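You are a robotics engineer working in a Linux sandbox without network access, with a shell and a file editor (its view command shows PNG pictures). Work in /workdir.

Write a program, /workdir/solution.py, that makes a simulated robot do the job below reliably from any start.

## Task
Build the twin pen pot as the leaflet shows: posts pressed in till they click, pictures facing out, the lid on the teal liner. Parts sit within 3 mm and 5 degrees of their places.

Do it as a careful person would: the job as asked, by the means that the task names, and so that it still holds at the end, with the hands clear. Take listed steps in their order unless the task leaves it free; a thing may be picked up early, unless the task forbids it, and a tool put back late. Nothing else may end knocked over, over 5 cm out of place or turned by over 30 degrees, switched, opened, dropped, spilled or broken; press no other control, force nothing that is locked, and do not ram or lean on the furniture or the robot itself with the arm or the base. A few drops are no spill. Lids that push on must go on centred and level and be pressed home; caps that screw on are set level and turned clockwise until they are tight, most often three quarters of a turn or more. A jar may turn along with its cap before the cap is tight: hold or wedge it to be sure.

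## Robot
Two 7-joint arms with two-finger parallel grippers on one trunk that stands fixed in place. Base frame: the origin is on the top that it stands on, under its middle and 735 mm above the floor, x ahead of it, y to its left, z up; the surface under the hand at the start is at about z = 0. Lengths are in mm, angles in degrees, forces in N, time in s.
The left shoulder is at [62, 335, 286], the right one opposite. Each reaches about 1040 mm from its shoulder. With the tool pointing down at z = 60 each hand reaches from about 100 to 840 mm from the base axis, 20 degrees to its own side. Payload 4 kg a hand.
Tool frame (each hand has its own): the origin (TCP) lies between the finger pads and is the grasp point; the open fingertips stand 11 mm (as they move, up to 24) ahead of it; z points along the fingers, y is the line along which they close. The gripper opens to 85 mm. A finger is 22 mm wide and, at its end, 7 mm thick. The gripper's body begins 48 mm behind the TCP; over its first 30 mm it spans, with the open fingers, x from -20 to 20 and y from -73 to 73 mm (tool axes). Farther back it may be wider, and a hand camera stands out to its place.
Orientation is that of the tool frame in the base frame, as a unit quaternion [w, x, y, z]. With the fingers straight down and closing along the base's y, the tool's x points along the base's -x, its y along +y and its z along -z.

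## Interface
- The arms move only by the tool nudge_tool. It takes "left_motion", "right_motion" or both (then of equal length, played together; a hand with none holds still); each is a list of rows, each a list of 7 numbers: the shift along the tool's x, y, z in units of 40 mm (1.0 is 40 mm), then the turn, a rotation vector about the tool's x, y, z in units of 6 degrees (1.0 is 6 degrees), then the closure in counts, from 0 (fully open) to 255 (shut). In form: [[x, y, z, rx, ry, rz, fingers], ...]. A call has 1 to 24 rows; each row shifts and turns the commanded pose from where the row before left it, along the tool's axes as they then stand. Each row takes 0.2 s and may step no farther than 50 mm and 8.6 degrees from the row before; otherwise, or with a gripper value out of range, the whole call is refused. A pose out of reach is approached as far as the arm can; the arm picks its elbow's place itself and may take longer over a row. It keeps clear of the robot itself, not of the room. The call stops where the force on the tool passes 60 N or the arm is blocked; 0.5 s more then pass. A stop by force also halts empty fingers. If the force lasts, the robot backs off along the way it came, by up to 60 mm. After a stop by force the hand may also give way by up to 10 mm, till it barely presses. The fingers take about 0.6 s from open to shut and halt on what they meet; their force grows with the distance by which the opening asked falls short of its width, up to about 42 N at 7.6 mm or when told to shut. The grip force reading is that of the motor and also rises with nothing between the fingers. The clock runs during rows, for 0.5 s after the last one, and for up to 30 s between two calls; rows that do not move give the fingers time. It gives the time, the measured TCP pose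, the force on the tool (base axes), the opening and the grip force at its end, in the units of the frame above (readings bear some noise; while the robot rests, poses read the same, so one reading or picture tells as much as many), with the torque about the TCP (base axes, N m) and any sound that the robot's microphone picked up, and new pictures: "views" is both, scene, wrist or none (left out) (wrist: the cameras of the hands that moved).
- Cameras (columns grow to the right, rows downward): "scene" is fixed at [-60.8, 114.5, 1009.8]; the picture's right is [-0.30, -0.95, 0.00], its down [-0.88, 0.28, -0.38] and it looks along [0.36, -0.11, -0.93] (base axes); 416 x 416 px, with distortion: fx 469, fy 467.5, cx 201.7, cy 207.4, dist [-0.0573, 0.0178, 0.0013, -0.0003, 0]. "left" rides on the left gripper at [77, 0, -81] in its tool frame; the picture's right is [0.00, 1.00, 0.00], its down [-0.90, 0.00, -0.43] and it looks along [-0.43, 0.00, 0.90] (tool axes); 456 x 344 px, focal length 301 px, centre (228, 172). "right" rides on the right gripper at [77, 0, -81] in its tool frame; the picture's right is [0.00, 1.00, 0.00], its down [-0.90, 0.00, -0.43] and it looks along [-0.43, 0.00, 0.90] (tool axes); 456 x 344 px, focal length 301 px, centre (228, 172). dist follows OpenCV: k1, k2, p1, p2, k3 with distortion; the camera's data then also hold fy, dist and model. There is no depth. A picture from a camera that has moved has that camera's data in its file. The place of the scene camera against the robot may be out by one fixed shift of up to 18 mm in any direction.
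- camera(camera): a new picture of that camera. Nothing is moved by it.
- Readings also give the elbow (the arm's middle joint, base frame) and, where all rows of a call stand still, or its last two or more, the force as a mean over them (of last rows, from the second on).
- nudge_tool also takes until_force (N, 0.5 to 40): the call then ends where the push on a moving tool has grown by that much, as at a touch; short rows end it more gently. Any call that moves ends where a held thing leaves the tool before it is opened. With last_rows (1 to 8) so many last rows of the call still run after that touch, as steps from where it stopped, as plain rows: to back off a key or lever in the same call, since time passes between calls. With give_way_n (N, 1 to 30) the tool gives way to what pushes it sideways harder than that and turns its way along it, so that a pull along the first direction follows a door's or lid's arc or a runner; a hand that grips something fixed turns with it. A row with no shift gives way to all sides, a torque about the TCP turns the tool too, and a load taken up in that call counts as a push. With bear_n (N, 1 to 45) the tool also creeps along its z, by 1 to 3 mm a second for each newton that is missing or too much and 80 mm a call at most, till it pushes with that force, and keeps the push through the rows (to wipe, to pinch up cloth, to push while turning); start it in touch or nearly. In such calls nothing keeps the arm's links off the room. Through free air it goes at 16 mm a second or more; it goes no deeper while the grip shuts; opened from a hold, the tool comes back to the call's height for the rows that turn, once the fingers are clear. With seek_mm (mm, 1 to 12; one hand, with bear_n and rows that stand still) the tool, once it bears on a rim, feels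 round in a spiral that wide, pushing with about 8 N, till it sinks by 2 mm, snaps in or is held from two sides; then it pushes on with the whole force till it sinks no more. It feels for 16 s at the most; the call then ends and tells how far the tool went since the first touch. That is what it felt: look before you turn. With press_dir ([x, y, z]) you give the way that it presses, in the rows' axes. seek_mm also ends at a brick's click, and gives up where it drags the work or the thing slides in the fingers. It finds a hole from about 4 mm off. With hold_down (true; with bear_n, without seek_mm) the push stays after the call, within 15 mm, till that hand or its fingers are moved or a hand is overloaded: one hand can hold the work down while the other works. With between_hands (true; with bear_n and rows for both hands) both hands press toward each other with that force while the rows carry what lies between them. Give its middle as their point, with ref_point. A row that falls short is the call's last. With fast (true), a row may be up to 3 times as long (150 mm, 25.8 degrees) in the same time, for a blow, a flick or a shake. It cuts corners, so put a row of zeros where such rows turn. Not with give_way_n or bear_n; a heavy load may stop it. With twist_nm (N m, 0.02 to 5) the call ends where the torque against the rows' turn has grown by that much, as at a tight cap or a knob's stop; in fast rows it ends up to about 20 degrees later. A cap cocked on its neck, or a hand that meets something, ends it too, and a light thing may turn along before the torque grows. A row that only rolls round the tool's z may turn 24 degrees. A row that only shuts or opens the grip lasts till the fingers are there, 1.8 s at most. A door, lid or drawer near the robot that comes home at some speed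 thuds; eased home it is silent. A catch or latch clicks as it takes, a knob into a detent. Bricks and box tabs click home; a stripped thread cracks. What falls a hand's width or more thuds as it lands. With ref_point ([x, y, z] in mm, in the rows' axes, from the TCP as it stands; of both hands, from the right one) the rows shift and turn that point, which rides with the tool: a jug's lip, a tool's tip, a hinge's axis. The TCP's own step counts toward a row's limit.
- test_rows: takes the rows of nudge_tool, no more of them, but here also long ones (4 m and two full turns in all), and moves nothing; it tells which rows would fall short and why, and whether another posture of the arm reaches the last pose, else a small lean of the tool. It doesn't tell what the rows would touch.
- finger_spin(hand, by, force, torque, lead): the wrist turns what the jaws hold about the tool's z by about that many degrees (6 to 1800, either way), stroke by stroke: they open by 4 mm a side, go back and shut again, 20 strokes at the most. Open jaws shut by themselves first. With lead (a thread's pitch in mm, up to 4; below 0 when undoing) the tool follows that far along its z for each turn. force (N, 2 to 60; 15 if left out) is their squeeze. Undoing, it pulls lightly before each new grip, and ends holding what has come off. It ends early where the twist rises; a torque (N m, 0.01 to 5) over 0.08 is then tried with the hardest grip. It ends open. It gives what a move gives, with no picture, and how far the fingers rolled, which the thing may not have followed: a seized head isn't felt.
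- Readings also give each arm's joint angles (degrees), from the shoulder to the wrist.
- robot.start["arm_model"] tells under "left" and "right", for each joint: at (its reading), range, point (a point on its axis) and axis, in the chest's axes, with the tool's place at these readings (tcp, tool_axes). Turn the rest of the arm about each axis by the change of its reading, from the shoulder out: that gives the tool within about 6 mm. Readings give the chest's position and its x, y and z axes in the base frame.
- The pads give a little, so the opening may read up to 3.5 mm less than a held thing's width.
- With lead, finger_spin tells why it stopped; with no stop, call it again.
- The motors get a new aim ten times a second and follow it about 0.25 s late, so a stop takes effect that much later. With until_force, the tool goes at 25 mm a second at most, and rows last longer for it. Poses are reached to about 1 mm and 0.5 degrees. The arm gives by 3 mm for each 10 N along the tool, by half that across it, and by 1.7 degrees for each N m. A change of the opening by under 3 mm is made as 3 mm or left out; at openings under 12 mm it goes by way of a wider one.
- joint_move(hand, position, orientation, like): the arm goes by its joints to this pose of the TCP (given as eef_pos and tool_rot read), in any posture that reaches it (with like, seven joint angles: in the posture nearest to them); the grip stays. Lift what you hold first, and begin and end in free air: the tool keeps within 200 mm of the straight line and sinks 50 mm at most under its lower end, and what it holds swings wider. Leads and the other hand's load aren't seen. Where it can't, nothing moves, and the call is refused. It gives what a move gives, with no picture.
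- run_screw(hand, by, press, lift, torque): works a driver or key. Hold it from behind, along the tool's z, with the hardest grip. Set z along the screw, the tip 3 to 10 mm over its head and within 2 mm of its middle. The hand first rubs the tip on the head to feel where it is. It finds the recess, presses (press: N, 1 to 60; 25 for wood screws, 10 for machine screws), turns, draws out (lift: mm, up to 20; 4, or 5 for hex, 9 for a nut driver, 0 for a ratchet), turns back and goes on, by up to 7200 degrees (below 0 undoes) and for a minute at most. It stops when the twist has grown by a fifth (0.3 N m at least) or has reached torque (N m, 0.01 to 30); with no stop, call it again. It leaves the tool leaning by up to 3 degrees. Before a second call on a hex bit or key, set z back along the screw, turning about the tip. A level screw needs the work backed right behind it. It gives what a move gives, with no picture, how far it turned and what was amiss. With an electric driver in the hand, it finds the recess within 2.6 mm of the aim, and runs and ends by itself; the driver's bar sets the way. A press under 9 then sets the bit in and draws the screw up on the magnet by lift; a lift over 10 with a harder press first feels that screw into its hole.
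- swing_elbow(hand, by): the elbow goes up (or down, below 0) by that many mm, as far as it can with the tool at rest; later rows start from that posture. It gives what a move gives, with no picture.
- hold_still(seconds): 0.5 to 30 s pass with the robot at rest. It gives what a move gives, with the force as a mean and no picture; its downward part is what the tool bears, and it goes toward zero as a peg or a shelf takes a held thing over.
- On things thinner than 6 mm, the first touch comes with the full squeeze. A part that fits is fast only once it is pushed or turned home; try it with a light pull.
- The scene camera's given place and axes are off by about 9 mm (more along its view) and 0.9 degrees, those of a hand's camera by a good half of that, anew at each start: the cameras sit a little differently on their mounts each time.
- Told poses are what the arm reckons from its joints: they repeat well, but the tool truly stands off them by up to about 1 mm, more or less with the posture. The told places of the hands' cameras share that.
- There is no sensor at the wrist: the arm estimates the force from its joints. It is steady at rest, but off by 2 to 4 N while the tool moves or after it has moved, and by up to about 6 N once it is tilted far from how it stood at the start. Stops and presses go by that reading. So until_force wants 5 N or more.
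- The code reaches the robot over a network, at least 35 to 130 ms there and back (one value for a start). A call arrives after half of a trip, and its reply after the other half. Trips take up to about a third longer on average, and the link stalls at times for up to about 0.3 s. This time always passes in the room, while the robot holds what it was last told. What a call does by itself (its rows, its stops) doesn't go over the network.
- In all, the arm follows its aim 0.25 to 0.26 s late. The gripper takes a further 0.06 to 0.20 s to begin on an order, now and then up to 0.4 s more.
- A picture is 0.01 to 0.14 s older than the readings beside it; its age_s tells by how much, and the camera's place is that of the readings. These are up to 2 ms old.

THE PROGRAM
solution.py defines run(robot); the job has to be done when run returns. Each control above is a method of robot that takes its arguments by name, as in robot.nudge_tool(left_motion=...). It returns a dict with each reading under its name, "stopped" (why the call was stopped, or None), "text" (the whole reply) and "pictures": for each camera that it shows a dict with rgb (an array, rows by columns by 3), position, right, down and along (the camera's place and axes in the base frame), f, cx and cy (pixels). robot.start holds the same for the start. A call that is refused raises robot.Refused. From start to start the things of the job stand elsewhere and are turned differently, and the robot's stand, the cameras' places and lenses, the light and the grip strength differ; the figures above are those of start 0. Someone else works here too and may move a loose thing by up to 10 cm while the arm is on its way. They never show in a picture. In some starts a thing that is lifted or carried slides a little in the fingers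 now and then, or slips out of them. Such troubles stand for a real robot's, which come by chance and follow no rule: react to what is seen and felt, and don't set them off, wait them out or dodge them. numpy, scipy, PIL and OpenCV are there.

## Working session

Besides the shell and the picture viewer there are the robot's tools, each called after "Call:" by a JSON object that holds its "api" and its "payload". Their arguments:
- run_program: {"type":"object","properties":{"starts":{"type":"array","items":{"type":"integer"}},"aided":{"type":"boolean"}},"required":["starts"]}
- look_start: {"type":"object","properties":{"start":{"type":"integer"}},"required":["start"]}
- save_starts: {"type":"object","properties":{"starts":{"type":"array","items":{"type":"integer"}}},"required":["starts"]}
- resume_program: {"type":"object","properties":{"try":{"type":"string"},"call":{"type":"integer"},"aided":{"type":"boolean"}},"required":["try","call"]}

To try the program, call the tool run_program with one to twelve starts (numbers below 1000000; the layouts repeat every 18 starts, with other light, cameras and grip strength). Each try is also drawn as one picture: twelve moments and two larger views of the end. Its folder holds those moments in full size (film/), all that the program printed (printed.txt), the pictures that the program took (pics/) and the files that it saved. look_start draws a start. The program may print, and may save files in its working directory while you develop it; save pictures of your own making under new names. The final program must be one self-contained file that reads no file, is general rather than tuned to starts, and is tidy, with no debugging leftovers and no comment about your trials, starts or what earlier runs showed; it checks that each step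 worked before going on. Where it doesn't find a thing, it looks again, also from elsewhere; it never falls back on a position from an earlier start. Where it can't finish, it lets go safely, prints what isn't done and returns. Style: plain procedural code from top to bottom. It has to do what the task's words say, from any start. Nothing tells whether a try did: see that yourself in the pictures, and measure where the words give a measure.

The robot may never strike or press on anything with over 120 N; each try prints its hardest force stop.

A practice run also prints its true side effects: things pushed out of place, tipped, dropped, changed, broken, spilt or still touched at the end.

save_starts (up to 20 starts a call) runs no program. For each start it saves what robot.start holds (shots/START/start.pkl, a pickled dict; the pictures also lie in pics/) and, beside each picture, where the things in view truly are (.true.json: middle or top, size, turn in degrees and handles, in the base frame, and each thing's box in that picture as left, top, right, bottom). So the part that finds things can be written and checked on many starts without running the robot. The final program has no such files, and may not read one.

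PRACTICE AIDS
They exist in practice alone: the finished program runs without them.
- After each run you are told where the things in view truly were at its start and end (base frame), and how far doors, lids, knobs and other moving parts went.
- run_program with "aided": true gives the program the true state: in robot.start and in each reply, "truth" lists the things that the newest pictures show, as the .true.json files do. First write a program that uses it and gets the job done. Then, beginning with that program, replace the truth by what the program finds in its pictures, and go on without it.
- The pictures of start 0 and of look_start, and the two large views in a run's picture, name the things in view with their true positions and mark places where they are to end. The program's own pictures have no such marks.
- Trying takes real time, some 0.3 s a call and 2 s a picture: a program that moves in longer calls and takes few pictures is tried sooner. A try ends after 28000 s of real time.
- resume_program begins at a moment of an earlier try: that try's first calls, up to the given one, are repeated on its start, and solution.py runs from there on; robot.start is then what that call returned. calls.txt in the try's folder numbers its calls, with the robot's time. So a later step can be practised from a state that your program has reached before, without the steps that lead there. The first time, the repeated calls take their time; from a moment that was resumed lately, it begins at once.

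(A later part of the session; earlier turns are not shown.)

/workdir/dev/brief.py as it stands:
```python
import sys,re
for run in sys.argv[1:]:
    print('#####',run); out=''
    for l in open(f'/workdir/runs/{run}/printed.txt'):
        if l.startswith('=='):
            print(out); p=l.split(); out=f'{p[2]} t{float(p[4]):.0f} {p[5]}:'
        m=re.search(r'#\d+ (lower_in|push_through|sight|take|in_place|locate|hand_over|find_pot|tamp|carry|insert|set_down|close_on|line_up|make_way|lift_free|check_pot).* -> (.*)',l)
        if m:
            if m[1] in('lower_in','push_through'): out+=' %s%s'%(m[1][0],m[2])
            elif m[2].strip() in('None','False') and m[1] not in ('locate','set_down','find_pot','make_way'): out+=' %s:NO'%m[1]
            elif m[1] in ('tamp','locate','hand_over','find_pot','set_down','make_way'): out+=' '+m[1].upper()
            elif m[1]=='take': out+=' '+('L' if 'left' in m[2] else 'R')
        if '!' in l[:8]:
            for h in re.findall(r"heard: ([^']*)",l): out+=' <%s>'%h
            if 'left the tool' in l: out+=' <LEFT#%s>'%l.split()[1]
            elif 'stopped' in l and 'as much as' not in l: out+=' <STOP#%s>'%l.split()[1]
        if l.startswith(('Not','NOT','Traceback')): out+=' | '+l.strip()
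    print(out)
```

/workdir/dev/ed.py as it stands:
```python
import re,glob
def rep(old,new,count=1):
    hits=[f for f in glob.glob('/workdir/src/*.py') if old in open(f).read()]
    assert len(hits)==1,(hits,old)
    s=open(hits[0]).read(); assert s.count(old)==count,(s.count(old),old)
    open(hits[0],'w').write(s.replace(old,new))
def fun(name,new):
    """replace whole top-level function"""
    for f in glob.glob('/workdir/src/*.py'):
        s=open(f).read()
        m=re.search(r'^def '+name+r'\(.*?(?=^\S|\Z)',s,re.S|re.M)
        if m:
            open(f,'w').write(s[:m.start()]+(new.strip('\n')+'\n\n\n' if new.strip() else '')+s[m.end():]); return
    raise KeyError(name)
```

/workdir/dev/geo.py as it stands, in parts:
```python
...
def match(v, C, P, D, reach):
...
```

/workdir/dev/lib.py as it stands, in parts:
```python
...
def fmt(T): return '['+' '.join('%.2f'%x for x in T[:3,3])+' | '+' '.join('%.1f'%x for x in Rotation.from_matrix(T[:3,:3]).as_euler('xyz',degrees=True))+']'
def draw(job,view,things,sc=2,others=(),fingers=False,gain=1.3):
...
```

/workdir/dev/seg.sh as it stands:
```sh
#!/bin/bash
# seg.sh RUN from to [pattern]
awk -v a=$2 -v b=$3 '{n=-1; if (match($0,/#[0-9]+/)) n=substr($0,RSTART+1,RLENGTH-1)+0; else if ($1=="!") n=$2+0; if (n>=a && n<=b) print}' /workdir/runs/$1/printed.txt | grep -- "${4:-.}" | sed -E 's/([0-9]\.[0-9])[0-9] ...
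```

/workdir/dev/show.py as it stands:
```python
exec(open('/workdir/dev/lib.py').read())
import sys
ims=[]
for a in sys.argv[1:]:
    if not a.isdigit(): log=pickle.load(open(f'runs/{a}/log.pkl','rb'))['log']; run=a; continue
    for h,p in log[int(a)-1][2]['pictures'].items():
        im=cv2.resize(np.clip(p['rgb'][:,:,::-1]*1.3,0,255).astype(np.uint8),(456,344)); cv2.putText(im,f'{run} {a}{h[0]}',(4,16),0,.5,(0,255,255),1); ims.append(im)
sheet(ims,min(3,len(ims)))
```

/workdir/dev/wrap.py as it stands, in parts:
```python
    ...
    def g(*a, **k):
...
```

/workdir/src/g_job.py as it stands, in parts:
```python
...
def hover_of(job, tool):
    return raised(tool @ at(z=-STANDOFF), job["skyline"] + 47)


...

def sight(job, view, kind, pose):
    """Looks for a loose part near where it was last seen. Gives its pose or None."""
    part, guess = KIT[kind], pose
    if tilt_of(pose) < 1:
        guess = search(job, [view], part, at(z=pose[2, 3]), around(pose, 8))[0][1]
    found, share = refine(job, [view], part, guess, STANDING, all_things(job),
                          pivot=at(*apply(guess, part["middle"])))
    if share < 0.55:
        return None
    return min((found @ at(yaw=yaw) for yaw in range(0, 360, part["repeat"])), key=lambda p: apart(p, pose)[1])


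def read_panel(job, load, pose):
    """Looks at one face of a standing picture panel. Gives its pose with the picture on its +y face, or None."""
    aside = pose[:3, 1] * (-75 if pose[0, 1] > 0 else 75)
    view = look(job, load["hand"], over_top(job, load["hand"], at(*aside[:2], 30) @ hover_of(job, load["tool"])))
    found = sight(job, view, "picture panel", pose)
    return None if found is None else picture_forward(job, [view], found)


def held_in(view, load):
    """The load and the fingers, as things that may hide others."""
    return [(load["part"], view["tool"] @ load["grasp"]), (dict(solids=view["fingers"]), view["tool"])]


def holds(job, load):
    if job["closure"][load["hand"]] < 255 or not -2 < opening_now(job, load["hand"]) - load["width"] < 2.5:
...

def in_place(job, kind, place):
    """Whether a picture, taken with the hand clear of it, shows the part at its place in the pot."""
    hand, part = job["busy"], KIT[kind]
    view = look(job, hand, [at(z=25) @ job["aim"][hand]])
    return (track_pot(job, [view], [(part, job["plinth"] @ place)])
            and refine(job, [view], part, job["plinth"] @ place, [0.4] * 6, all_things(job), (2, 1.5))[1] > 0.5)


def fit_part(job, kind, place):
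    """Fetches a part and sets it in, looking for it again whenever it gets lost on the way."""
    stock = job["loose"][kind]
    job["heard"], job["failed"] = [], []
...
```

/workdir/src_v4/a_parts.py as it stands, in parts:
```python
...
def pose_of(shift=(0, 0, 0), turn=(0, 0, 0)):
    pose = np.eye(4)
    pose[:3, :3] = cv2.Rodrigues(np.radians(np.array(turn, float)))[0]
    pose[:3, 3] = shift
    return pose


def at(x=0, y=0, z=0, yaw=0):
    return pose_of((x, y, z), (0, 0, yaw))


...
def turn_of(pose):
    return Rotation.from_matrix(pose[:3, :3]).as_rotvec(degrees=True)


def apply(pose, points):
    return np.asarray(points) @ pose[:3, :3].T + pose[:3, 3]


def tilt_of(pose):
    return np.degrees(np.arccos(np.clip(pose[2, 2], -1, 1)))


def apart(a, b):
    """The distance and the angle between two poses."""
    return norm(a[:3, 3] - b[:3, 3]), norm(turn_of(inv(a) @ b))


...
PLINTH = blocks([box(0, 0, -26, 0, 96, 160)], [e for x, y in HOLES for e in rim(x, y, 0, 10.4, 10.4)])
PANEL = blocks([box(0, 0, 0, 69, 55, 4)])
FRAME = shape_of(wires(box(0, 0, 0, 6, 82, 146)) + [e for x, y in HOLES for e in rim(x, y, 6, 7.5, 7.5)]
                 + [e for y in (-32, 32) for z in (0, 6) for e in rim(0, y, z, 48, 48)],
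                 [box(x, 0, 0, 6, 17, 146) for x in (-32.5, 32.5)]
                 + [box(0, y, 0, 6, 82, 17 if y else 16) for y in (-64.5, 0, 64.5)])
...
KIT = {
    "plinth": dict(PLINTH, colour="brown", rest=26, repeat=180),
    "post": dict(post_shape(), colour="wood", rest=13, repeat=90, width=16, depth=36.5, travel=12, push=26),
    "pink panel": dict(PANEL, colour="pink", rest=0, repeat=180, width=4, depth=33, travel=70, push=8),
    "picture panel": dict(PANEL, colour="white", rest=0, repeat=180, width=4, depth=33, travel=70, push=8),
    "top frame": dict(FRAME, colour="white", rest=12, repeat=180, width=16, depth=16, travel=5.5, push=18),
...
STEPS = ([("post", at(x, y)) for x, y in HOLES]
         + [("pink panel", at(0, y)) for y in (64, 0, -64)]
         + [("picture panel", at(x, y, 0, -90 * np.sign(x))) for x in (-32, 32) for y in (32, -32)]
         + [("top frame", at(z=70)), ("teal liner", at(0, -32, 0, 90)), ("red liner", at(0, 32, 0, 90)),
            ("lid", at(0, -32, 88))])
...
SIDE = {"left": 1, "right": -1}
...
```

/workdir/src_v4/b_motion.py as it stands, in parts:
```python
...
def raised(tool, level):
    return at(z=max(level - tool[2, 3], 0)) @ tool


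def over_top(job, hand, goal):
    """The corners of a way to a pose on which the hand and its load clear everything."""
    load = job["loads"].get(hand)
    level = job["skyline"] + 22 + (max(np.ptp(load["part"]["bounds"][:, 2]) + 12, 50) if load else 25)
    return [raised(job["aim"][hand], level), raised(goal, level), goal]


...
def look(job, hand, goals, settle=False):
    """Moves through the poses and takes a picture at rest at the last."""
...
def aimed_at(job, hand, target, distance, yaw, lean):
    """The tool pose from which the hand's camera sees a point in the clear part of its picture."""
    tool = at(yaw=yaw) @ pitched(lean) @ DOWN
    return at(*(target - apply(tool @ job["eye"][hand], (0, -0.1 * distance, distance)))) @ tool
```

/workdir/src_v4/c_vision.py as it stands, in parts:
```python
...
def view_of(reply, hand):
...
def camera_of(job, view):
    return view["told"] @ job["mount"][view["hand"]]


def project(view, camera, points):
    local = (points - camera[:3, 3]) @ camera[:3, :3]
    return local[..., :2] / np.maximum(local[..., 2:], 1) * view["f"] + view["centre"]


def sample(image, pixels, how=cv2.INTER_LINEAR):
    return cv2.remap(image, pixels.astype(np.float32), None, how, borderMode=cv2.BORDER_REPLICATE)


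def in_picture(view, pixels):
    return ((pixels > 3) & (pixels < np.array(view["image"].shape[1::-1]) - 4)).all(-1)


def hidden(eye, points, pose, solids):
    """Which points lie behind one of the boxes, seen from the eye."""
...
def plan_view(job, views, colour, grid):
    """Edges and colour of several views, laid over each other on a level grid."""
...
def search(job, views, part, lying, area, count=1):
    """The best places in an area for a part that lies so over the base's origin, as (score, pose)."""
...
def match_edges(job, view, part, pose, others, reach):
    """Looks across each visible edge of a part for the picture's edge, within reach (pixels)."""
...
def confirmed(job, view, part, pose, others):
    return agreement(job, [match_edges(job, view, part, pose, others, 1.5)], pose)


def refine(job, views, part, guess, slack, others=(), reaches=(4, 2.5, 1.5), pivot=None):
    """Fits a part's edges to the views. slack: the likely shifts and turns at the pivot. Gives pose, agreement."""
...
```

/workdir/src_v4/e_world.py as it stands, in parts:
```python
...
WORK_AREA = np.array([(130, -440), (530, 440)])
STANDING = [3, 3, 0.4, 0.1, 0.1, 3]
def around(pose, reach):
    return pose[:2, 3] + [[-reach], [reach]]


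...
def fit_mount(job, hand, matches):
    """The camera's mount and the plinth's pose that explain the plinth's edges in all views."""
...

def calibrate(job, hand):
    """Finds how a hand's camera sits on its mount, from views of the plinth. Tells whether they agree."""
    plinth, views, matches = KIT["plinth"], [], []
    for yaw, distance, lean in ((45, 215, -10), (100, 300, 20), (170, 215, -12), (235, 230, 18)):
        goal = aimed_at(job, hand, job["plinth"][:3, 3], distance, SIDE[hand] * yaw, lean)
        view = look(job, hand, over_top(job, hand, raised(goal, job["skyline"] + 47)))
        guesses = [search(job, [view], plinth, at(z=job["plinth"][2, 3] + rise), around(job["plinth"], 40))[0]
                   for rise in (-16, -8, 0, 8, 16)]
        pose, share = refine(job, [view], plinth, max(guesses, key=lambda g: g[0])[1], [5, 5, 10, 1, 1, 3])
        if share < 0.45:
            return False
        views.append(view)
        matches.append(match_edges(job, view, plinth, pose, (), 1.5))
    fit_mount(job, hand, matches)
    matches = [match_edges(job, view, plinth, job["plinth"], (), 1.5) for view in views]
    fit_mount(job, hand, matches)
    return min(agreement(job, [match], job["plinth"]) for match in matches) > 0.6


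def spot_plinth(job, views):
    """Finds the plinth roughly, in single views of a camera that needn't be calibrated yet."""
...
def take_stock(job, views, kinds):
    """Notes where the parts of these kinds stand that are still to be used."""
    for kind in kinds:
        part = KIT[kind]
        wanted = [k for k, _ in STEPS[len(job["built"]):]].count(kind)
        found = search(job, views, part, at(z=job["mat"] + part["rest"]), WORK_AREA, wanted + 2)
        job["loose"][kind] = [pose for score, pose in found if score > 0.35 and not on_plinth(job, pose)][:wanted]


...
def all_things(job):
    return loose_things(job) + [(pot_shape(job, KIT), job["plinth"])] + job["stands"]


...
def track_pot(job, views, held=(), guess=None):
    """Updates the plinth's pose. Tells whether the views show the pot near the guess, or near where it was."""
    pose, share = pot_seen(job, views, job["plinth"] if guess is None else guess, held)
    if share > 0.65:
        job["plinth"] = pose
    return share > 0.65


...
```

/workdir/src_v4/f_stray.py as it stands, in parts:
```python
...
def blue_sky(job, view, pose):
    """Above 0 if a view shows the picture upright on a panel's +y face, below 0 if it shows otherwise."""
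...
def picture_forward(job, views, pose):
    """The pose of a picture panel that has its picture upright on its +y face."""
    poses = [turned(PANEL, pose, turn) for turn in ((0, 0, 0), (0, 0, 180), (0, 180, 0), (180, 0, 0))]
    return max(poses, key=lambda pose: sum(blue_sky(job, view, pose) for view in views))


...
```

View /workdir/pics/a.png

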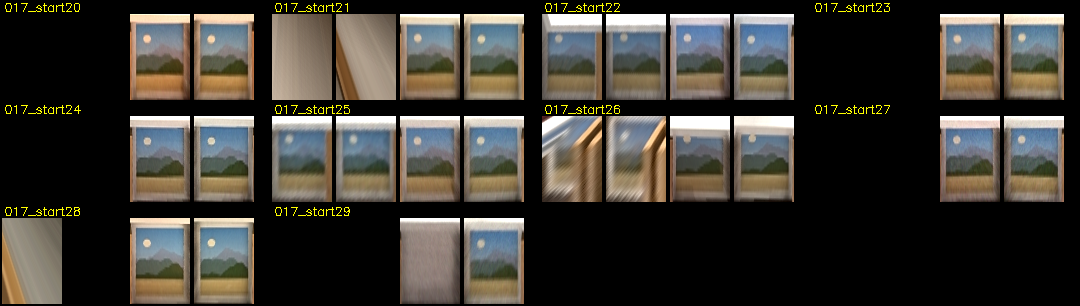

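```bash
cd /workdir && python3 dev/brief.py 017_start29 | tail -8 | cut -c1-100; python3 - <<'E'
import pickle
log=pickle.load(open('/workdir/runs/017_start29/log.pkl','rb'))['log']
print([(n+1,list(r['pictures'])[0][0]) for n,(f,k,r) in enumerate(log) if n>235 and r.get('pictures')])
E
dev/seg.sh 017_start29 200 300 'picture_forward\|in_place'
```

```text
197 t585 picture: R l1.49
215 t624 picture: R l0.66
233 t662 picture: R l0.58
253 t708 picture: R l0.21
273 t753 top: L l0.17
288 t788 teal: L l72.88 p0.18
307 t829 red: L l72.62 p-0.18 <LEFT#330> TAMP
331 t881 lid: L l0.54
[(237, 'r'), (242, 'r'), (243, 'l'), (245, 'r'), (246, 'l'), (253, 'r'), (255, 'r'), (256, 'r'), (262, 'r'), (263, 'l'), (265, 'r'), (266, 'l'), (273, 'r'), (275, 'l'), (280, 'l'), (282, 'l'), (288, 'l'), (290, 'l'), (295, 'l'), (297, 'l'), (307, 'l'), (308, 'l'), (313, 'l'), (315, 'l'), (331, 'l'), (332, 'l'), (337, 'l'), (339, 'l'), (345, 'l')]
#215 in_place picture panel -> True
#216 picture_forward (v216) [264.5 -170.7 8.4|0 0 89.7] -> [264.5 -170.7 8.4|0 0 89.7]
#233 in_place picture panel -> True
#235 picture_forward (v235) [377.2 -170.9 8.5|0 0 89.5] -> [377.2 -170.9 8.5|0 0 -90.5]
#253 in_place picture panel -> True
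#255 picture_forward (v255) [322.8 -170.3 8.3|0 0 89.2] -> [322.8 -170.3 8.3|0 0 89.2]
#273 in_place picture panel -> True
#288 in_place top frame -> True
```

```bash
cd /workdir && python3 dev/show.py 017_start29 246 263 266 017_start26 267 017_start27 12 92
```

```text
(no output)
```

View /workdir/pics/a.png

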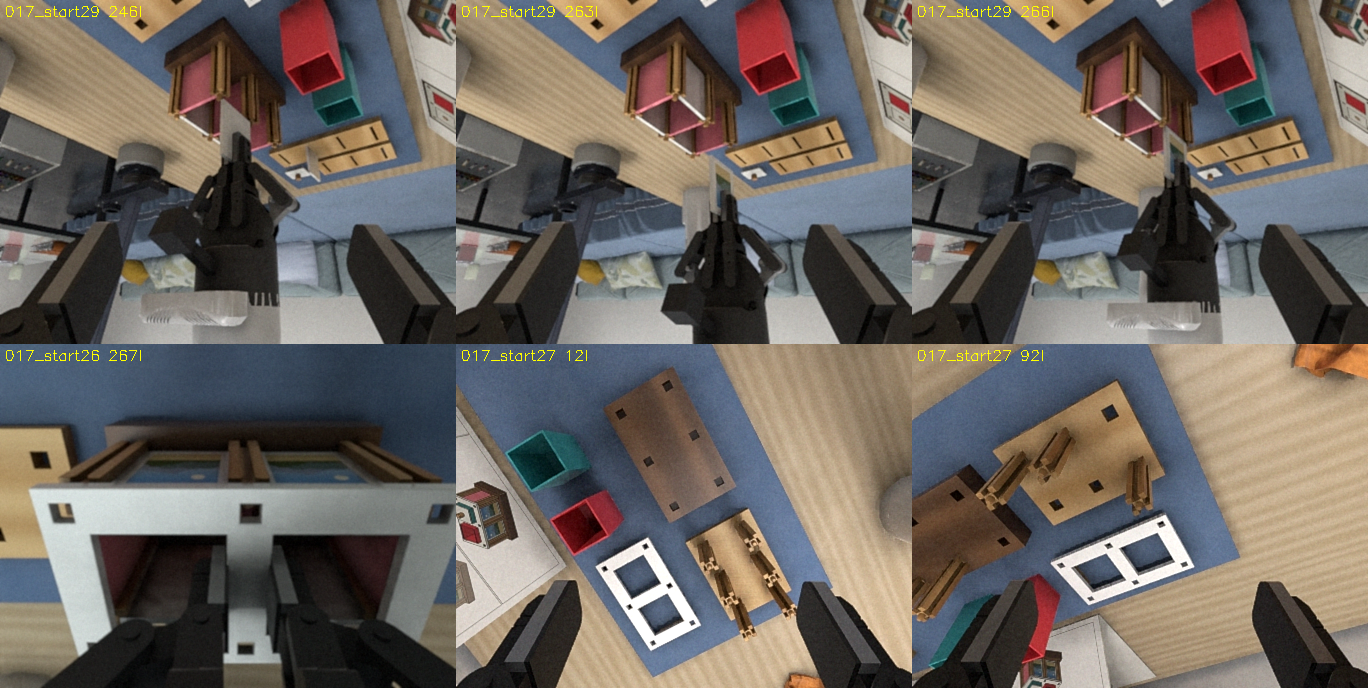

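```bash
cd /workdir; dev/seg.sh 017_start29 233 238; grep -h picture_forward runs/01[567]*/printed.txt | sed -E 's/.*\) \[([0-9.]+) ([-0-9.]+).*->.*/\1/' | sort -n | tr '\n' ' '; cat > /tmp/t.py <<'E'
exec(open('/workdir/dev/lib.py').read())
ims=[]
for s in range(20,30):
    D=pickle.load(open(f'runs/017_start{s}/log.pkl','rb')); log=D['log']
    c=[c for c in D['calls'] if c[0]=='fit_part'][0]; job=c[2]
    ns=[n for n in range(1,c[1]+1) if log[n-1][2].get('pictures')]
    ns=ns[:3]+ns[-7:-4]
    views=[view_of(log[n-1][2],list(log[n-1][2]['pictures'])[0]) for n in ns]
    out=[]
    for kind in dict(STEPS):
        part=KIT[kind]; wanted=[k for k,_ in STEPS].count(kind)
        f=search(job,views,part,at(z=job['mat']+part['rest']),WORK_AREA,wanted+2)
        out.append('%s %.2f..%.2f/%.2f'%(kind[:4],f[0][0],f[wanted-1][0],f[wanted][0]))
    print(s,'mat %.1f'%job['mat'],*out)
    if s==29:
        v=view_of(log[234][2],'right'); ims.append(draw(job,v,[(PANEL,at(377.2,-170.9,8.5,89.5))],2)[100:600,100:800])
    if s==27:
        xs,ys=np.arange(240,380,.4)[:350],np.arange(180,380,.4)[:500]
        for z in (job['mat']+83,92):
            L=plan_view(job,views,'wood',np.dstack(np.meshgrid(xs,ys,[z])))
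            ims.append((np.dstack([np.hypot(L[...,0],L[...,1])]*2+[L[...,2]])*255).astype(np.uint8))
cv2.imwrite('pics/a.png',np.hstack(ims))
E
python3 /tmp/t.py
```

```text
#233 refine (v233)  -> ([310.3 97.7 34.8|0 0 -0.4],0.8)
#233 refine (v233) white -> ([278.1 66.1 34.7|0 0.1 89.6],0.9)
#233 in_place picture panel -> True
#233 fit_part picture panel -> None
#233 plan_grasp -> <picture panel right G[0 0 -59.9|0 0 0] tool[384.0 -170 68.5|-180 0 -90]>
#235 refine (v235) white -> ([377.2 -170.9 8.5|0 0 89.5],0.6)
#235 sight v235 picture panel -> [377.2 -170.9 8.5|0 0 89.5]
#235 picture_forward (v235) [377.2 -170.9 8.5|0 0 89.5] -> [377.2 -170.9 8.5|0 0 -90.5]
#235 plan_grasp -> <picture panel right G[0 0 -59.9|0 0 0] tool[377.2 -170.9 68.4|180 0 89.5]>
#237 refine (v237) white -> ([377.7 -170.3 8.4|0 0 89.3],0.6)
#237 sight v237 picture panel -> [377.7 -170.3 8.4|0 0 -90.7]
73.60 74.50 168.61 263.71 264.00 264.03 264.31 264.37 264.55 264.64 264.66 264.74 264.94 265.00 265.18 265.28 265.32 265.33 265.34 265.38 265.47 265.63 265.72 265.92 266.01 266.32 266.44 277.06 280.09 280.21 280.29 280.34 319.02 322.83 324.21 324.25 324.38 324.45 324.64 324.69 324.72 324.78 324.96 325.03 325.21 325.28 325.32 325.43 325.45 325.50 325.81 326.10 326.11 326.15 337.75 377.24 383.97 384.17 384.59 384.59 384.78 384.94 385.00 385.05 385.07 385.17 385.17 385.24 385.26 385.30 385.34 385.61 385.71 385.88 386.09 386.12 386.12 386.68 386.77 388.58 391.04 391.12 391.36 391.51 391.98 392.64 392.73 399.30 421.55 443.94 444.36 444.64 444.67 444.77 444.83 444.85 445.06 445.11 445.14 445.27 445.29 445.30 445.50 445.51 445.52 445.56 445.59 445.79 445.97 446.16 446.41 449.04 451.57 473.29 20 mat 9.1 post 0.59..0.53/0.17 pink 0.83..0.80/0.33 pict 0.88..0.83/0.45 top  0.85..0.85/0.08 teal 0.83..0.83/0.12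 red  0.85..0.85/0.13 lid 0.93..0.93/0.30
21 mat 8.4 post 0.64..0.53/0.27 pink 0.85..0.83/0.36 pict 0.84..0.81/0.47 top  0.83..0.83/0.08 teal 0.83..0.83/0.11 red  0.84..0.84/0.14 lid 0.92..0.92/0.32
22 mat 8.7 post 0.65..0.59/0.26 pink 0.80..0.78/0.36 pict 0.79..0.69/0.44 top  0.83..0.83/0.17 teal 0.81..0.81/0.11 red  0.84..0.84/0.13 lid 0.86..0.86/0.30
23 mat 8.1 post 0.56..0.36/0.21 pink 0.86..0.83/0.27 pict 0.87..0.81/0.51 top  0.80..0.80/0.13 teal 0.81..0.81/0.12 red  0.83..0.83/0.13 lid 0.94..0.94/0.27
24 mat 9.0 post 0.70..0.48/0.23 pink 0.83..0.77/0.27 pict 0.79..0.71/0.49 top  0.82..0.82/0.12 teal 0.82..0.82/0.12 red  0.85..0.85/0.13 lid 0.85..0.85/0.31
25 mat 8.8 post 0.56..0.41/0.23 pink 0.69..0.67/0.31 pict 0.78..0.68/0.47 top  0.82..0.82/0.12 teal 0.78..0.78/0.09 red  0.82..0.82/0.14 lid 0.84..0.84/0.30
26 mat 8.3 post 0.43..0.35/0.21 pink 0.85..0.79/0.38 pict 0.85..0.79/0.52 top  0.81..0.81/0.11 teal 0.81..0.81/0.12 red  0.81..0.81/0.12 lid 0.92..0.92/0.30
27 mat 8.1 post 0.39..0.23/0.21 pink 0.81..0.81/0.23 pict 0.71..0.65/0.49 top  0.67..0.67/0.13 teal 0.63..0.63/0.09 red  0.66..0.66/0.13 lid 0.91..0.91/0.26
28 mat 8.7 post 0.64..0.47/0.26 pink 0.79..0.76/0.22 pict 0.85..0.83/0.45 top  0.81..0.81/0.12 teal 0.81..0.81/0.11 red  0.83..0.83/0.15 lid 0.89..0.89/0.31
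29 mat 8.6 post 0.56..0.46/0.22 pink 0.82..0.77/0.29 pict 0.74..0.69/0.51 top  0.82..0.82/0.17 teal 0.77..0.77/0.11 red  0.83..0.83/0.12 lid 0.88..0.88/0.30
```

View /workdir/pics/a.png

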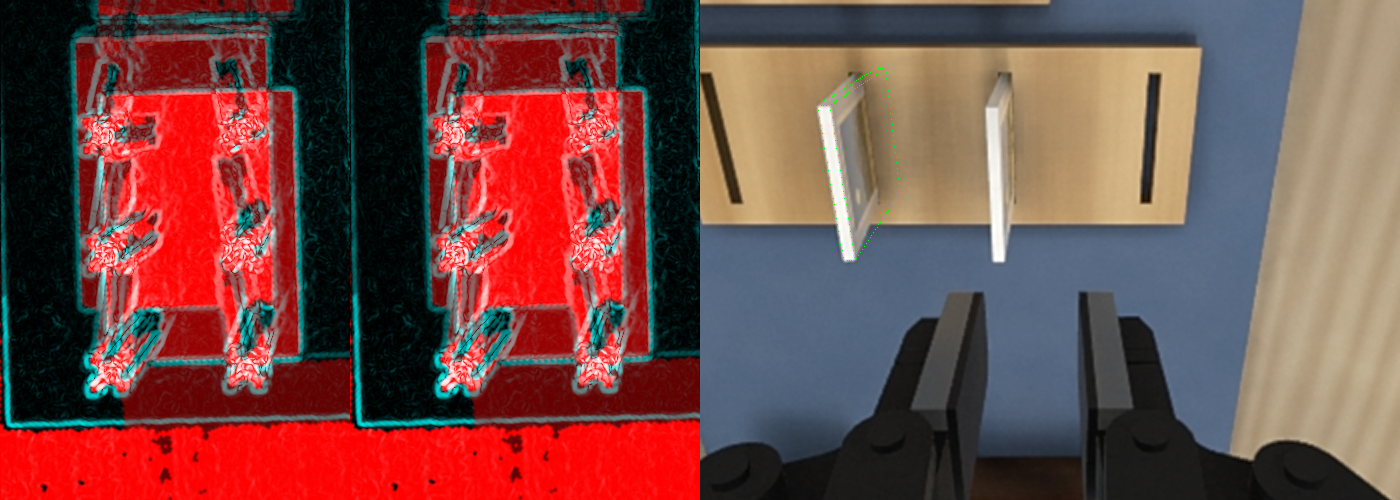

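```bash
cd /workdir && cat > /tmp/t.py <<'E'
exec(open('/workdir/dev/lib.py').read())
import re
for run in sorted(glob.glob('runs/01[57]*')):
    txt=open(run+'/printed.txt').read(); log=None
    for seg in txt.split('== call')[1:]:
        m=re.search(r'#(\d+) sight v\d+ (\w+) panel -> \[([\d.]+)',seg); c=re.search(r'#(\d+) close_on',seg)
        if not m or not c: continue
        off=(float(m[3])-265+30)%60-30; ls=re.findall(r'lower_in -> (\S+)',seg)
        if abs(off)>2.5 or len(ls)>1:
            log=log or pickle.load(open(run+'/log.pkl','rb'))['log']; f,k,r=log[int(c[1])-1]; h=list(k)[0][:-7]
            print(run[5:],m[1],m[2],'off %.1f'%off,r[h+'_contact_force'],r[h+'_gripper_width'],ls,'LOC'*('locate' in seg))
E
python3 /tmp/t.py; cat > /tmp/t2.py <<'E'
exec(open('/workdir/dev/lib.py').read())
for s in (23,26,27):
    D=pickle.load(open(f'runs/017_start{s}/log.pkl','rb')); log=D['log']
    c=[c for c in D['calls'] if c[0]=='fit_part'][0]; job=c[2]
    ns=[n for n in range(1,c[1]+1) if log[n-1][2].get('pictures')]
    allv=[view_of(log[n-1][2],list(log[n-1][2]['pictures'])[0]) for n in ns]
    views=allv[:3]+allv[-7:-4]
    print(s,[ '%.2f'%confirmed(job,v,KIT['plinth'],job['plinth'],()) for v in views],[ '%.2f'%confirmed(job,v,FRAME,at(435,255,21),()) for v in views])
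    part=KIT['post']
    for vs in (views,allv):
        f=search(job,vs,part,at(z=job['mat']+part['rest']),WORK_AREA,9)
        print('  ',*['(%.0f %.0f %.2f %.2f)'%(*p[:2,3],sc,refine(job,vs,part,p,STANDING)[1]) for sc,p in f])
E
python3 /tmp/t2.py
```

```text
015_start7 286 picture off -0.3 [-1.8, -0.6, 1.3] 3.9 ['72.50', '0.74'] 
017_start25 159 pink off 0.1 [1.4, -0.8, 2.9] 4.1 ['69.08', '69.23', '29.95'] 
017_start29 198 picture off 6.6 [-6.9, 1.4, 3.8] 4.2 ['1.49'] 
017_start29 235 picture off -7.8 [5.3, 0.9, -0.5] 4.2 ['0.58'] 
23 ['0.00', '0.89', '0.84', '0.61', '0.88', '0.46'] ['0.00', '0.00', '0.90', '0.85', '0.57', '0.35']
   (280 327 0.56 0.78) (280 231 0.43 0.71) (280 279 0.39 0.80) (335 280 0.39 0.77) (335 328 0.39 0.78) (335 232 0.36 0.72) (328 439 0.21 0.42) (520 102 0.14 0.37) (381 -214 0.14 0.39)
   (280 327 0.56 0.73) (280 232 0.41 0.52) (335 280 0.40 0.74) (335 232 0.40 0.66) (335 328 0.39 0.72) (280 279 0.37 0.67) (328 439 0.21 0.42) (520 102 0.14 0.37) (381 -214 0.14 0.44)
26 ['0.00', '0.94', '0.96', '0.83', '0.99', '0.80'] ['0.00', '0.00', '0.62', '0.75', '0.75', '0.45']
   (280 327 0.43 0.82) (280 231 0.43 0.81) (335 231 0.41 0.75) (335 279 0.40 0.73) (335 327 0.39 0.79) (279 279 0.35 0.77) (329 434 0.21 0.32) (529 -297 0.14 0.38) (321 -214 0.13 0.43)
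   (280 327 0.43 0.82) (280 231 0.41 0.69) (335 327 0.39 0.69) (335 231 0.38 0.69) (279 279 0.35 0.74) (335 279 0.33 0.70) (329 434 0.21 0.32) (529 -297 0.14 0.38) (321 -214 0.13 0.43)
27 ['0.00', '0.65', '0.57', '0.27', '0.99', '0.50'] ['0.00', '0.00', '0.55', '0.56', '0.35', '0.48']
   (283 330 0.39 0.75) (281 282 0.28 0.75) (280 234 0.27 0.73) (337 285 0.27 0.64) (338 328 0.26 0.57) (335 436 0.23 0.52) (335 225 0.21 0.64) (295 439 0.17 0.39) (327 -214 0.16 0.52)
   (283 330 0.39 0.73) (338 231 0.38 0.71) (281 282 0.28 0.58) (338 328 0.26 0.57) (283 232 0.26 0.74) (339 279 0.25 0.70) (335 436 0.23 0.52) (295 439 0.17 0.41) (327 -214 0.16 0.52)
```

```bash
cd /workdir && cat > /tmp/t2.py <<'E'
exec(open('/workdir/dev/lib.py').read())
for s in (23,27):
    D=pickle.load(open(f'runs/017_start{s}/log.pkl','rb')); log=D['log']
    c=[c for c in D['calls'] if c[0]=='fit_part'][0]; job=c[2]; print(s,fmt(job['plinth']))
    for n in range(1,c[1]+1):
        r=log[n-1][2]
        for h,p in r.get('pictures',{}).items():
            v=view_of(r,h); q,sh=refine(job,[v],KIT['plinth'],job['plinth'],[5,5,.1,.01,.01,3]); print(' ',n,h,fmt(q),'%.2f'%sh,p.get('age_s'))
E
python3 /tmp/t2.py; python3 dev/brief.py 017_start27 | cut -c1-120
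```

```text
23 [310.71 97.38 34.10 | 0.0 0.0 0.7]
  3 right [310.71 97.38 34.10 | 0.0 0.0 0.7] 0.00 0.055
  4 right [310.54 98.11 34.10 | 0.0 0.0 0.1] 0.97 0.027
  5 right [310.73 98.14 34.15 | 0.0 -0.0 0.0] 0.99 0.033
  6 right [310.69 97.96 34.38 | -0.0 -0.0 -0.0] 0.99 0.055
  7 right [310.61 98.20 34.19 | 0.0 -0.0 0.0] 0.99 0.026
  8 right [310.43 98.09 34.35 | 0.0 0.0 0.0] 0.99 0.052
  9 right [310.61 98.14 34.29 | 0.0 -0.0 0.0] 0.99 0.046
  11 left [312.17 97.17 34.09 | -0.0 0.0 0.7] 0.99 0.027
  12 left [310.98 98.25 34.10 | 0.0 0.0 0.6] 0.99 0.032
  13 left [308.56 97.74 34.17 | 0.0 0.0 0.6] 0.99 0.038
  14 left [310.68 97.45 34.16 | 0.0 -0.0 0.7] 0.97 0.023
  15 left [310.80 97.26 34.10 | 0.0 0.0 0.6] 0.99 0.054
  16 left [310.62 97.45 33.93 | -0.0 -0.0 0.8] 0.99 0.054
  17 left [310.68 97.31 34.15 | -0.0 -0.0 0.6] 0.99 0.038
27 [309.59 97.54 34.13 | 0.0 0.0 -1.6]
  3 right [309.59 97.54 34.13 | 0.0 0.0 -1.6] 0.00 0.034
  4 right [308.43 98.36 34.13 | 0.0 0.0 0.4] 0.98 0.044
  5 right [309.54 97.97 34.23 | 0.0 0.0 0.4] 0.99 0.032
  6 right [309.91 97.65 34.59 | -0.0 -0.0 0.3] 0.99 0.022
  7 right [309.74 97.81 34.29 | 0.0 -0.0 0.4] 0.99 0.039
  8 right [309.24 97.52 34.67 | -0.0 0.0 0.5] 0.97 0.019
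  9 right [309.80 97.88 34.49 | 0.0 -0.0 0.4] 0.99 0.041
  11 left [306.82 99.42 34.10 | -0.0 -0.0 -1.5] 0.99 0.025
  12 left [309.16 97.30 34.16 | 0.0 -0.0 -1.5] 0.99 0.025
  13 left [314.50 97.17 34.10 | -0.0 -0.0 -1.5] 0.99 0.013
  14 left [309.54 97.35 34.19 | 0.0 0.0 -1.6] 0.98 0.037
  15 left [309.66 97.61 34.11 | 0.0 -0.0 -1.6] 0.99 0.03
  16 left [309.43 97.80 33.96 | -0.0 -0.0 -1.6] 0.98 0.015
  17 left [309.77 97.36 34.17 | 0.0 0.0 -1.6] 0.99 0.023
##### 017_start27

17 t102 post: L l1.33 <snap>
32 t164 post: LOCATE L l7.51 p1.11 <snap>
58 t239 post: FIND_POT LOCATE L l1.55 <snap>
82 t312 post: FIND_POT FIND_POT FIND_POT LOCATE L l0.64 <snap>
141 t537 post: FIND_POT LOCATE L l6.68 p0.78 <snap>
168 t618 post: FIND_POT FIND_POT FIND_POT FIND_POT LOCATE L l0.85 <snap>
235 t896 pink: R l0.40
255 t949 pink: R l-0.35
274 t991 pink: R l1.08
291 t1030 picture: R l1.47
311 t1073 picture: R l0.60
329 t1112 picture: R l2.59 p2.39 TAMP
361 t1183 picture: R l1.14
380 t1227 top: L l0.05
395 t1264 teal: L l72.69 p0.09
413 t1301 red: L l73.34 p0.34
431 t1341 lid: L l0.48
```

```bash
cd /workdir && cat > /tmp/e8.py <<'E'
exec(open('/workdir/dev/ed.py').read())
fun('calibrate','''
def calibrate(job, hand, views):
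    """Finds how a hand's camera sits on its mount, from these and more views of the plinth. Tells whether they agree."""
    plinth, matches = KIT["plinth"], []
    for yaw, distance, lean in ((45, 215, -10), (100, 300, 20), (170, 215, -12), (235, 230, 18)):
        goal = aimed_at(job, hand, job["plinth"][:3, 3], distance, SIDE[hand] * yaw, lean)
        view = look(job, hand, over_top(job, hand, raised(goal, job["skyline"] + 47)))
        guesses = [search(job, [view], plinth, at(z=job["plinth"][2, 3] + rise), around(job["plinth"], 40))[0]
                   for rise in (-16, -8, 0, 8, 16)]
        pose, share = refine(job, [view], plinth, max(guesses, key=lambda g: g[0])[1], [5, 5, 10, 1, 1, 3])
        if share < 0.45:
            return False
        matches.append(match_edges(job, view, plinth, pose, (), 1.5))
    views = views + [match["view"] for match in matches]
    for _ in range(2):
        fit_mount(job, hand, matches)
        fits = [refine(job, [view], plinth, job["plinth"], [5, 5, 2, 0.5, 0.5, 2], (), (6, 3, 1.5)) for view in views]
        matches = [match_edges(job, view, plinth, pose, (), 1.5) for view, (pose, share) in zip(views, fits) if share > 0.7]
    fit_mount(job, hand, matches)
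    return min(confirmed(job, view, plinth, job["plinth"], ()) for view in views[-4:]) > 0.6
''')
rep('calibrate(job, hand):\n                break','calibrate(job, hand, views):\n                break')
E
python3 /tmp/e8.py; cat > dev/t_cal.py <<'E'
exec(open('/workdir/dev/lib.py').read())
import sys
for run in sys.argv[1:]:
    D=pickle.load(open(f'runs/{run}/log.pkl','rb')); log=D['log']
    c=[c for c in D['calls'] if c[0]=='fit_part'][0]; job=c[2]; old=turn_of(job['plinth'])[2]
    V=[view_of(r,h) for f,k,r in log[:c[1]] for h in r.get('pictures',{})]; out=[]; job['mount']={h:at() for h in SIDE}; wide=[]
    for h in ('right','left'):
        vs=[v for v in V if v['hand']==h][-7:]; it=iter(vs[3:]); look=lambda *a,**k: next(it); wide+=vs[:3]
        ok=spot_plinth(job,vs[:3]) and calibrate(job,h,vs[:3])
        out.append('%d %s yaw %.2f min %.2f'%(ok,job['plinth'][:3,3].round(1),turn_of(job['plinth'])[2],min(confirmed(job,v,PLINTH,job['plinth'],()) for v in vs[3:])))
    job['mat']=job['plinth'][2,3]-26; part=KIT['post']; f=search(job,wide,part,at(z=job['mat']+part['rest']),WORK_AREA,7)
    print(run[4:],'old %.2f'%old,*out,'post %.2f/%.2f'%(f[5][0],f[6][0]),flush=True)
E
(python3 dev/t_cal.py 017_start{20,21,22,23,24} 015_start{1,4,7,8} > /tmp/o1 & python3 dev/t_cal.py 017_start{25,26,27,28,29} 015_start{11,12,13,14} > /tmp/o2; wait); cat /tmp/o1 /tmp/o2
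```

```text
start20 old 0.01 1 [309.6  98.5  35.2] yaw -0.05 min 0.95 1 [309.8  99.1  35.2] yaw 0.03 min 0.96 post 0.54/0.17
start21 old -0.11 1 [309.6  97.9  34.7] yaw 0.14 min 0.94 1 [309.6  97.3  34.2] yaw -0.12 min 0.96 post 0.52/0.27
start22 old 0.09 1 [310.3  97.1  35.3] yaw 0.02 min 0.96 1 [309.8  97.7  34.5] yaw 0.04 min 0.97 post 0.55/0.28
start23 old 0.69 1 [310.6  98.2  34.8] yaw 0.02 min 0.99 1 [310.7  97.4  34.5] yaw -0.03 min 0.95 post 0.47/0.21
start24 old -0.59 1 [309.9  97.5  35. ] yaw -0.11 min 0.99 1 [309.8  98.   35. ] yaw 0.11 min 0.99 post 0.51/0.23
start1 old -0.10 1 [309.8  98.3  34. ] yaw -0.05 min 0.84 1 [309.8  98.4  34.6] yaw -0.10 min 0.97 post 0.52/0.26
start4 old 0.06 1 [310.4  98.3  35. ] yaw 0.15 min 0.99 1 [310.6  98.1  35. ] yaw 0.05 min 0.98 post 0.52/0.23
start7 old 0.13 1 [310.5  97.4  35. ] yaw 0.07 min 0.97 1 [309.8  97.3  34.6] yaw 0.05 min 0.99 post 0.55/0.27
start8 old 0.08 1 [310.   98.9  34.2] yaw 0.16 min 0.92 1 [310.6  98.6  34.7] yaw -0.09 min 0.98 post 0.57/0.25
start25 old 0.36 1 [309.7  98.   35.8] yaw 0.19 min 0.79 1 [309.6  97.7  34.8] yaw -0.03 min 0.94 post 0.46/0.23
start26 old 0.25 1 [310.1  97.3  35. ] yaw -0.04 min 0.98 1 [310.3  97.3  34.3] yaw 0.05 min 0.87 post 0.42/0.20
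start27 old -1.61 1 [309.7  97.8  35.5] yaw 0.10 min 0.99 1 [309.7  97.5  34. ] yaw -0.07 min 0.91 post 0.54/0.23
start28 old -0.44 1 [310.6  97.2  34.8] yaw -0.10 min 0.91 1 [311.   97.1  34.5] yaw -0.03 min 0.99 post 0.58/0.26
start29 old 0.35 1 [310.1  97.9  35.2] yaw -0.23 min 0.97 1 [310.4  98.2  34.9] yaw -0.02 min 0.95 post 0.44/0.21
start11 old -0.16 1 [309.8  97.5  35. ] yaw -0.09 min 0.97 1 [309.   98.4  34.8] yaw 0.05 min 0.98 post 0.61/0.22
start12 old 0.10 1 [310.4  98.2  34.9] yaw -0.03 min 0.93 1 [311.   97.7  34.7] yaw -0.03 min 0.98 post 0.50/0.23
start13 old -0.42 1 [310.2  98.1  34.7] yaw -0.04 min 0.95 1 [309.9  98.5  35.3] yaw 0.01 min 0.99 post 0.59/0.26
start14 old -0.24 1 [309.2  98.3  35.2] yaw -0.03 min 0.92 1 [309.4  98.4  35.1] yaw -0.07 min 0.95 post 0.41/0.23
```

```bash
cd /workdir && cat > /tmp/e9.py <<'E'
exec(open('/workdir/dev/ed.py').read())
rep('if score > 0.35 and not on_plinth','if score > 0.31 and not on_plinth')
fun('sight','''
def sight(job, view, kind, pose):
    """Looks for a loose part near where it was last seen; a panel may lean in its slot. Gives its pose or None."""
    part, guesses = KIT[kind], {0: pose}
    if tilt_of(pose) < 1:
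        upright, top = search(job, [view], part, at(z=pose[2, 3]), around(pose, 10))[0][1], part["bounds"][1, 2]
        guesses = {lean: upright @ pose_of((0, 0, top), (lean, 0, 0)) @ at(z=-top)
                   for lean in (range(-8, 9, 2) if "panel" in kind else [0])}
    fits = {lean: refine(job, [view], part, guess, STANDING, all_things(job), pivot=at(*apply(guess, part["middle"])))
            for lean, guess in guesses.items()}
    found, share = fits[max(fits, key=lambda lean: fits[lean][1] + 0.1 * (lean == 0))]
    if share < 0.55:
        return None
    return min((found @ at(yaw=yaw) for yaw in range(0, 360, part["repeat"])), key=lambda p: apart(p, pose)[1])
''')
fun('read_panel','''
def read_panel(job, load, pose):
    """Looks at the faces of a standing picture panel. Gives its pose with the picture on its +y face, or None."""
    hand, hover = load["hand"], hover_of(job, load["tool"])
    for aside in sorted((75 * pose[:2, 1], -75 * pose[:2, 1]), key=lambda shift: shift[0]):
        view = look(job, hand, over_top(job, hand, at(*aside, 30) @ hover))
        pose = sight(job, view, "picture panel", pose)
        if pose is None:
            break
        pose = picture_forward(job, [view], pose)
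        if blue_sky(job, view, pose) > 0:
            return pose
    return None
''')
fun('in_place','''
def in_place(job, kind, place):
    """Whether a picture, taken with the hand clear of it, shows the part at its place in the pot."""
    hand, part, pictured = job["busy"], KIT[kind], kind == "picture panel"
    clear = at(z=25) @ job["aim"][hand]
    view = look(job, hand, [clear, at(*(job["plinth"] @ place)[:2, 1] * 75 * pictured) @ clear])
    if not track_pot(job, [view], [(part, job["plinth"] @ place)]):
        return False
    pose, share = refine(job, [view], part, job["plinth"] @ place, [0.4] * 6, all_things(job), (2, 1.5))
    return share > 0.5 and (not pictured or blue_sky(job, view, pose) > 0)
''')
E
python3 /tmp/e9.py; cat > dev/t_read.py <<'E'
exec(open('/workdir/dev/lib.py').read())
import sys
for run in sys.argv[1:]:
    D=pickle.load(open(f'runs/{run}/log.pkl','rb')); log=D['log']; out=[]
    for c in D['calls']:
        if c[0]!='sight' or 'panel' not in c[3][1] or tilt_of(c[3][2])>1: continue
        job=dict(c[2]); r=log[c[3][0]-1][2]; v=view_of(r,list(r['pictures'])[0]); kind,pose=c[3][1:3]
        job['loose']={k:[p for p in ps if apart(p,pose)[0]>1] for k,ps in job['loose'].items()}
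        p=sight(job,v,kind,pose)
        if p is None: out.append('None'); continue
        s=apply(inv(p),camera_of(job,v)[:3,3])
        if s[1]<0: p=p@at(yaw=180)
        w=abs(s[1])/norm(s)-0.1
        out.append(('[t%.0f]'%tilt_of(p) if tilt_of(p)>1 else '')+('%.2f'%(blue_sky(job,v,p)/w) if w>0 else '.'))
    print(run[4:],*out,flush=True)
E
(python3 dev/t_read.py 017_start{20,21,22,23,24} 015_start{1,7,8} > /tmp/o1 & python3 dev/t_read.py 017_start{25,26,27,28,29} 015_start{11,12,13,14} > /tmp/o2; wait); cat /tmp/o1 /tmp/o2; for k in post 'pink panel' 'picture panel' 'top frame' 'teal liner' 'red liner' lid; do echo -n "$k in_place: "; grep -h -B1 "in_place $k" runs/017*/printed.txt | grep refine | sed -E 's/.*,([0-9.]+)\)$/\1/' | sort -n | head -4 | tr '\n' ' '; echo -n " sight: ";  grep -h -B1 "sight v[0-9]* $k" runs/017*/printed.txt | grep refine | sed -E 's/.*,([0-9.]+)\)$/\1/' | sort -n | head -4 | tr '\n' ' '; echo -n " support: "; grep -h -B1 "measure <$k" runs/017*/printed.txt | grep refine | sed -E 's/.*,([0-9.]+)\)$/\1/' | sort -n | head -6 | tr '\n' ' '; echo; done
```

```text
start20 . . . 0.23 . 0.21 . 0.26 . 0.29 .
start21 . . . 0.25 . 0.25 . 0.19 . 0.15 .
start22 . . . 0.18 . 0.17 . 0.12 . 0.22 .
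start23 . . . 0.22 . 0.21 . 0.25 . 0.24 .
start24 . . . 0.22 . 0.33 . 0.24 . 0.26 .
start1 . . . 0.20 . 0.18 . 0.12 . 0.22 .
start7 . . . 0.20 . 0.19 . 0.14 . 0.23 .
start8 . . . 0.25 . 0.24 . 0.20 . 0.38 .
start25 . . . 0.25 . 0.23 . 0.24 . 0.44 . 0.49 .
start26 . . . 0.25 . 0.24 . 0.09 . 0.26 .
start27 . . . 0.32 . 0.24 . 0.22 . 0.24 .
start28 . . . 0.19 . 0.21 . 0.18 . 0.32 .
start29 . . . [t6]0.39 [t6]. 0.25 . [t6]0.01 [t6]. 0.25 .
start11 . . . 0.23 . 0.22 . 0.31 . 0.25 .
start12 . . . 0.21 . 0.19 . 0.22 . 0.32 .
start13 . . . 0.21 . 0.21 . 0.18 . 0.21 .
start14 . . . 0.23 . 0.24 . 0.19 . 0.20 .
post in_place: 0.89 0.89 0.90 0.90  sight: 0.81 0.85 0.88 0.89  support: 0.68 0.77 0.83 0.84 0.85 0.86 
pink panel in_place: 0.75 0.83 0.84 0.87  sight: 0.78 0.81 0.82 0.84  support: 0.71 0.78 0.80 0.81 0.81 0.83 
picture panel in_place: 0.59 0.75 0.75 0.75  sight: 0.66 0.67 0.69 0.73  support: 0.77 0.78 0.79 0.79 0.80 0.81 
top frame in_place: 0.97 0.99 0.99 0.99  sight: 0.93 0.96 0.97 0.98  support: 0.15 0.70 0.80 0.81 0.83 0.85 
teal liner in_place: 0.89 0.91 0.92 0.93  sight: 0.89 0.91 0.95 0.95  support: 0.94 0.96 0.96 0.97 0.97 0.97 
red liner in_place: 0.85 0.88 0.95 0.96  sight: 0.94 0.96 0.96 0.97  support: 0.90 0.97 0.97 0.97 0.97 0.97 
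lid in_place: 0.72 0.90 0.90 0.92  sight: 0.95 0.95 0.96 0.96  support: 0.67 0.75 0.77 0.79 0.80 0.81 
```

```bash
cd /workdir && cat > /tmp/t.py <<'E'
exec(open('/workdir/dev/lib.py').read())
import sys
R=[]
def cols(job,view,pose):
    camera = camera_of(job, view)
    spots = [[(x, 2, z) for x in range(-14, 15, 2)] for z in (54, 15, 66, 28)]
    c = sample(view["image"], project(view, camera, apply(pose, spots))) + 4
    s=apply(inv(pose),camera[:3,3])
    return [s[1]/norm(s),*np.median(np.log(c[..., 2] / c[..., 0]), axis=1),*np.median(np.log(c[...,0]),axis=1)]
for run in sorted(glob.glob('runs/01[567]*')):
    D=pickle.load(open(f'{run}/log.pkl','rb')); log=D['log']
    # panels in the rack, all pictures before the first is taken; fronts face -x
    F=[c for c in D['calls'] if c[0]=='fit_part']; job=F[0][2]; things=all_things(job)
    for n in range(1,(F[9][1]+3 if len(F)>9 else len(log)-4)):
        r=log[n-1][2]
        for h in r.get('pictures',{}):
            v=view_of(r,h); cam=camera_of(job,v)
            for p in job['loose']['picture panel']:
                if apply(inv(p),cam[:3,3])[1]<0: p=p@at(yaw=180)
                pts=apply(p,[(x,2.1,z) for x in (-14,14) for z in (15,54,66)])
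                if norm(pts[0]-cam[:3,3])>380 or not in_picture(v,project(v,cam,pts)).all() or hidden(cam[:3,3],pts,v['tool'],v['fingers']).any() or any(hidden(cam[:3,3],pts,T,q['solids']).any() for q,T in things): continue
                if 2<r[h+'_gripper_width']<17: continue
                q,sh=refine(job,[v],PANEL,p,STANDING,[t for t in things if apart(t[1],p)[0]>1])
                if sh>0.6: R.append([int(run[5:8])*100+int(run[14:]),n,p[0,1]<0]+cols(job,v,q))
R=np.array(R); np.save('/tmp/cols.npy',R)
for lo,hi in ((.1,.2),(.2,.3),(.3,.5),(.5,1)):
  for front in (1,0):
    A=R[(R[:,2]==front)&(R[:,3]>lo)&(R[:,3]<=hi)]
    if len(A): print(lo,front,len(A),*[np.percentile(x,[0,3,50,97,100]) for x in (A[:,4]-np.maximum(A[:,5],A[:,6]),A[:,4]-A[:,5],A[:,9]-A[:,11])])
E
python3 /tmp/t.py
```

```text
0.1 1 20 [-0.01 -0.01  0.08  0.22  0.23] [0.4  0.41 0.5  0.79 0.82] [0.06 0.06 0.15 0.21 0.22]
0.1 0 38 [-0.24 -0.15 -0.08 -0.04 -0.01] [0.01 0.02 0.07 0.11 0.11] [-0.22 -0.17 -0.09  0.01  0.04]
0.2 1 35 [0.28 0.3  0.35 0.44 0.69] [0.68 0.75 0.82 0.96 1.15] [0.11 0.12 0.18 0.33 0.34]
0.2 0 53 [-0.13 -0.08 -0.04 -0.01 -0.  ] [0.04 0.04 0.08 0.1  0.11] [-0.4  -0.28 -0.21 -0.12 -0.1 ]
0.3 1 45 [0.13 0.32 0.48 0.64 0.66] [0.66 0.77 0.96 1.15 1.16] [0.24 0.25 0.32 0.42 0.43]
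0.3 0 82 [-0.07 -0.05 -0.02 -0.    0.01] [0.04 0.05 0.08 0.16 0.17] [-0.4  -0.38 -0.27 -0.23 -0.21]
0.5 1 3 [0.54 0.54 0.54 0.62 0.62] [1.01 1.01 1.05 1.11 1.12] [0.35 0.35 0.38 0.44 0.44]
0.5 0 6 [-0.03 -0.03 -0.02 -0.01 -0.01] [0.04 0.05 0.07 0.1  0.11] [-0.38 -0.38 -0.31 -0.2  -0.19]
```

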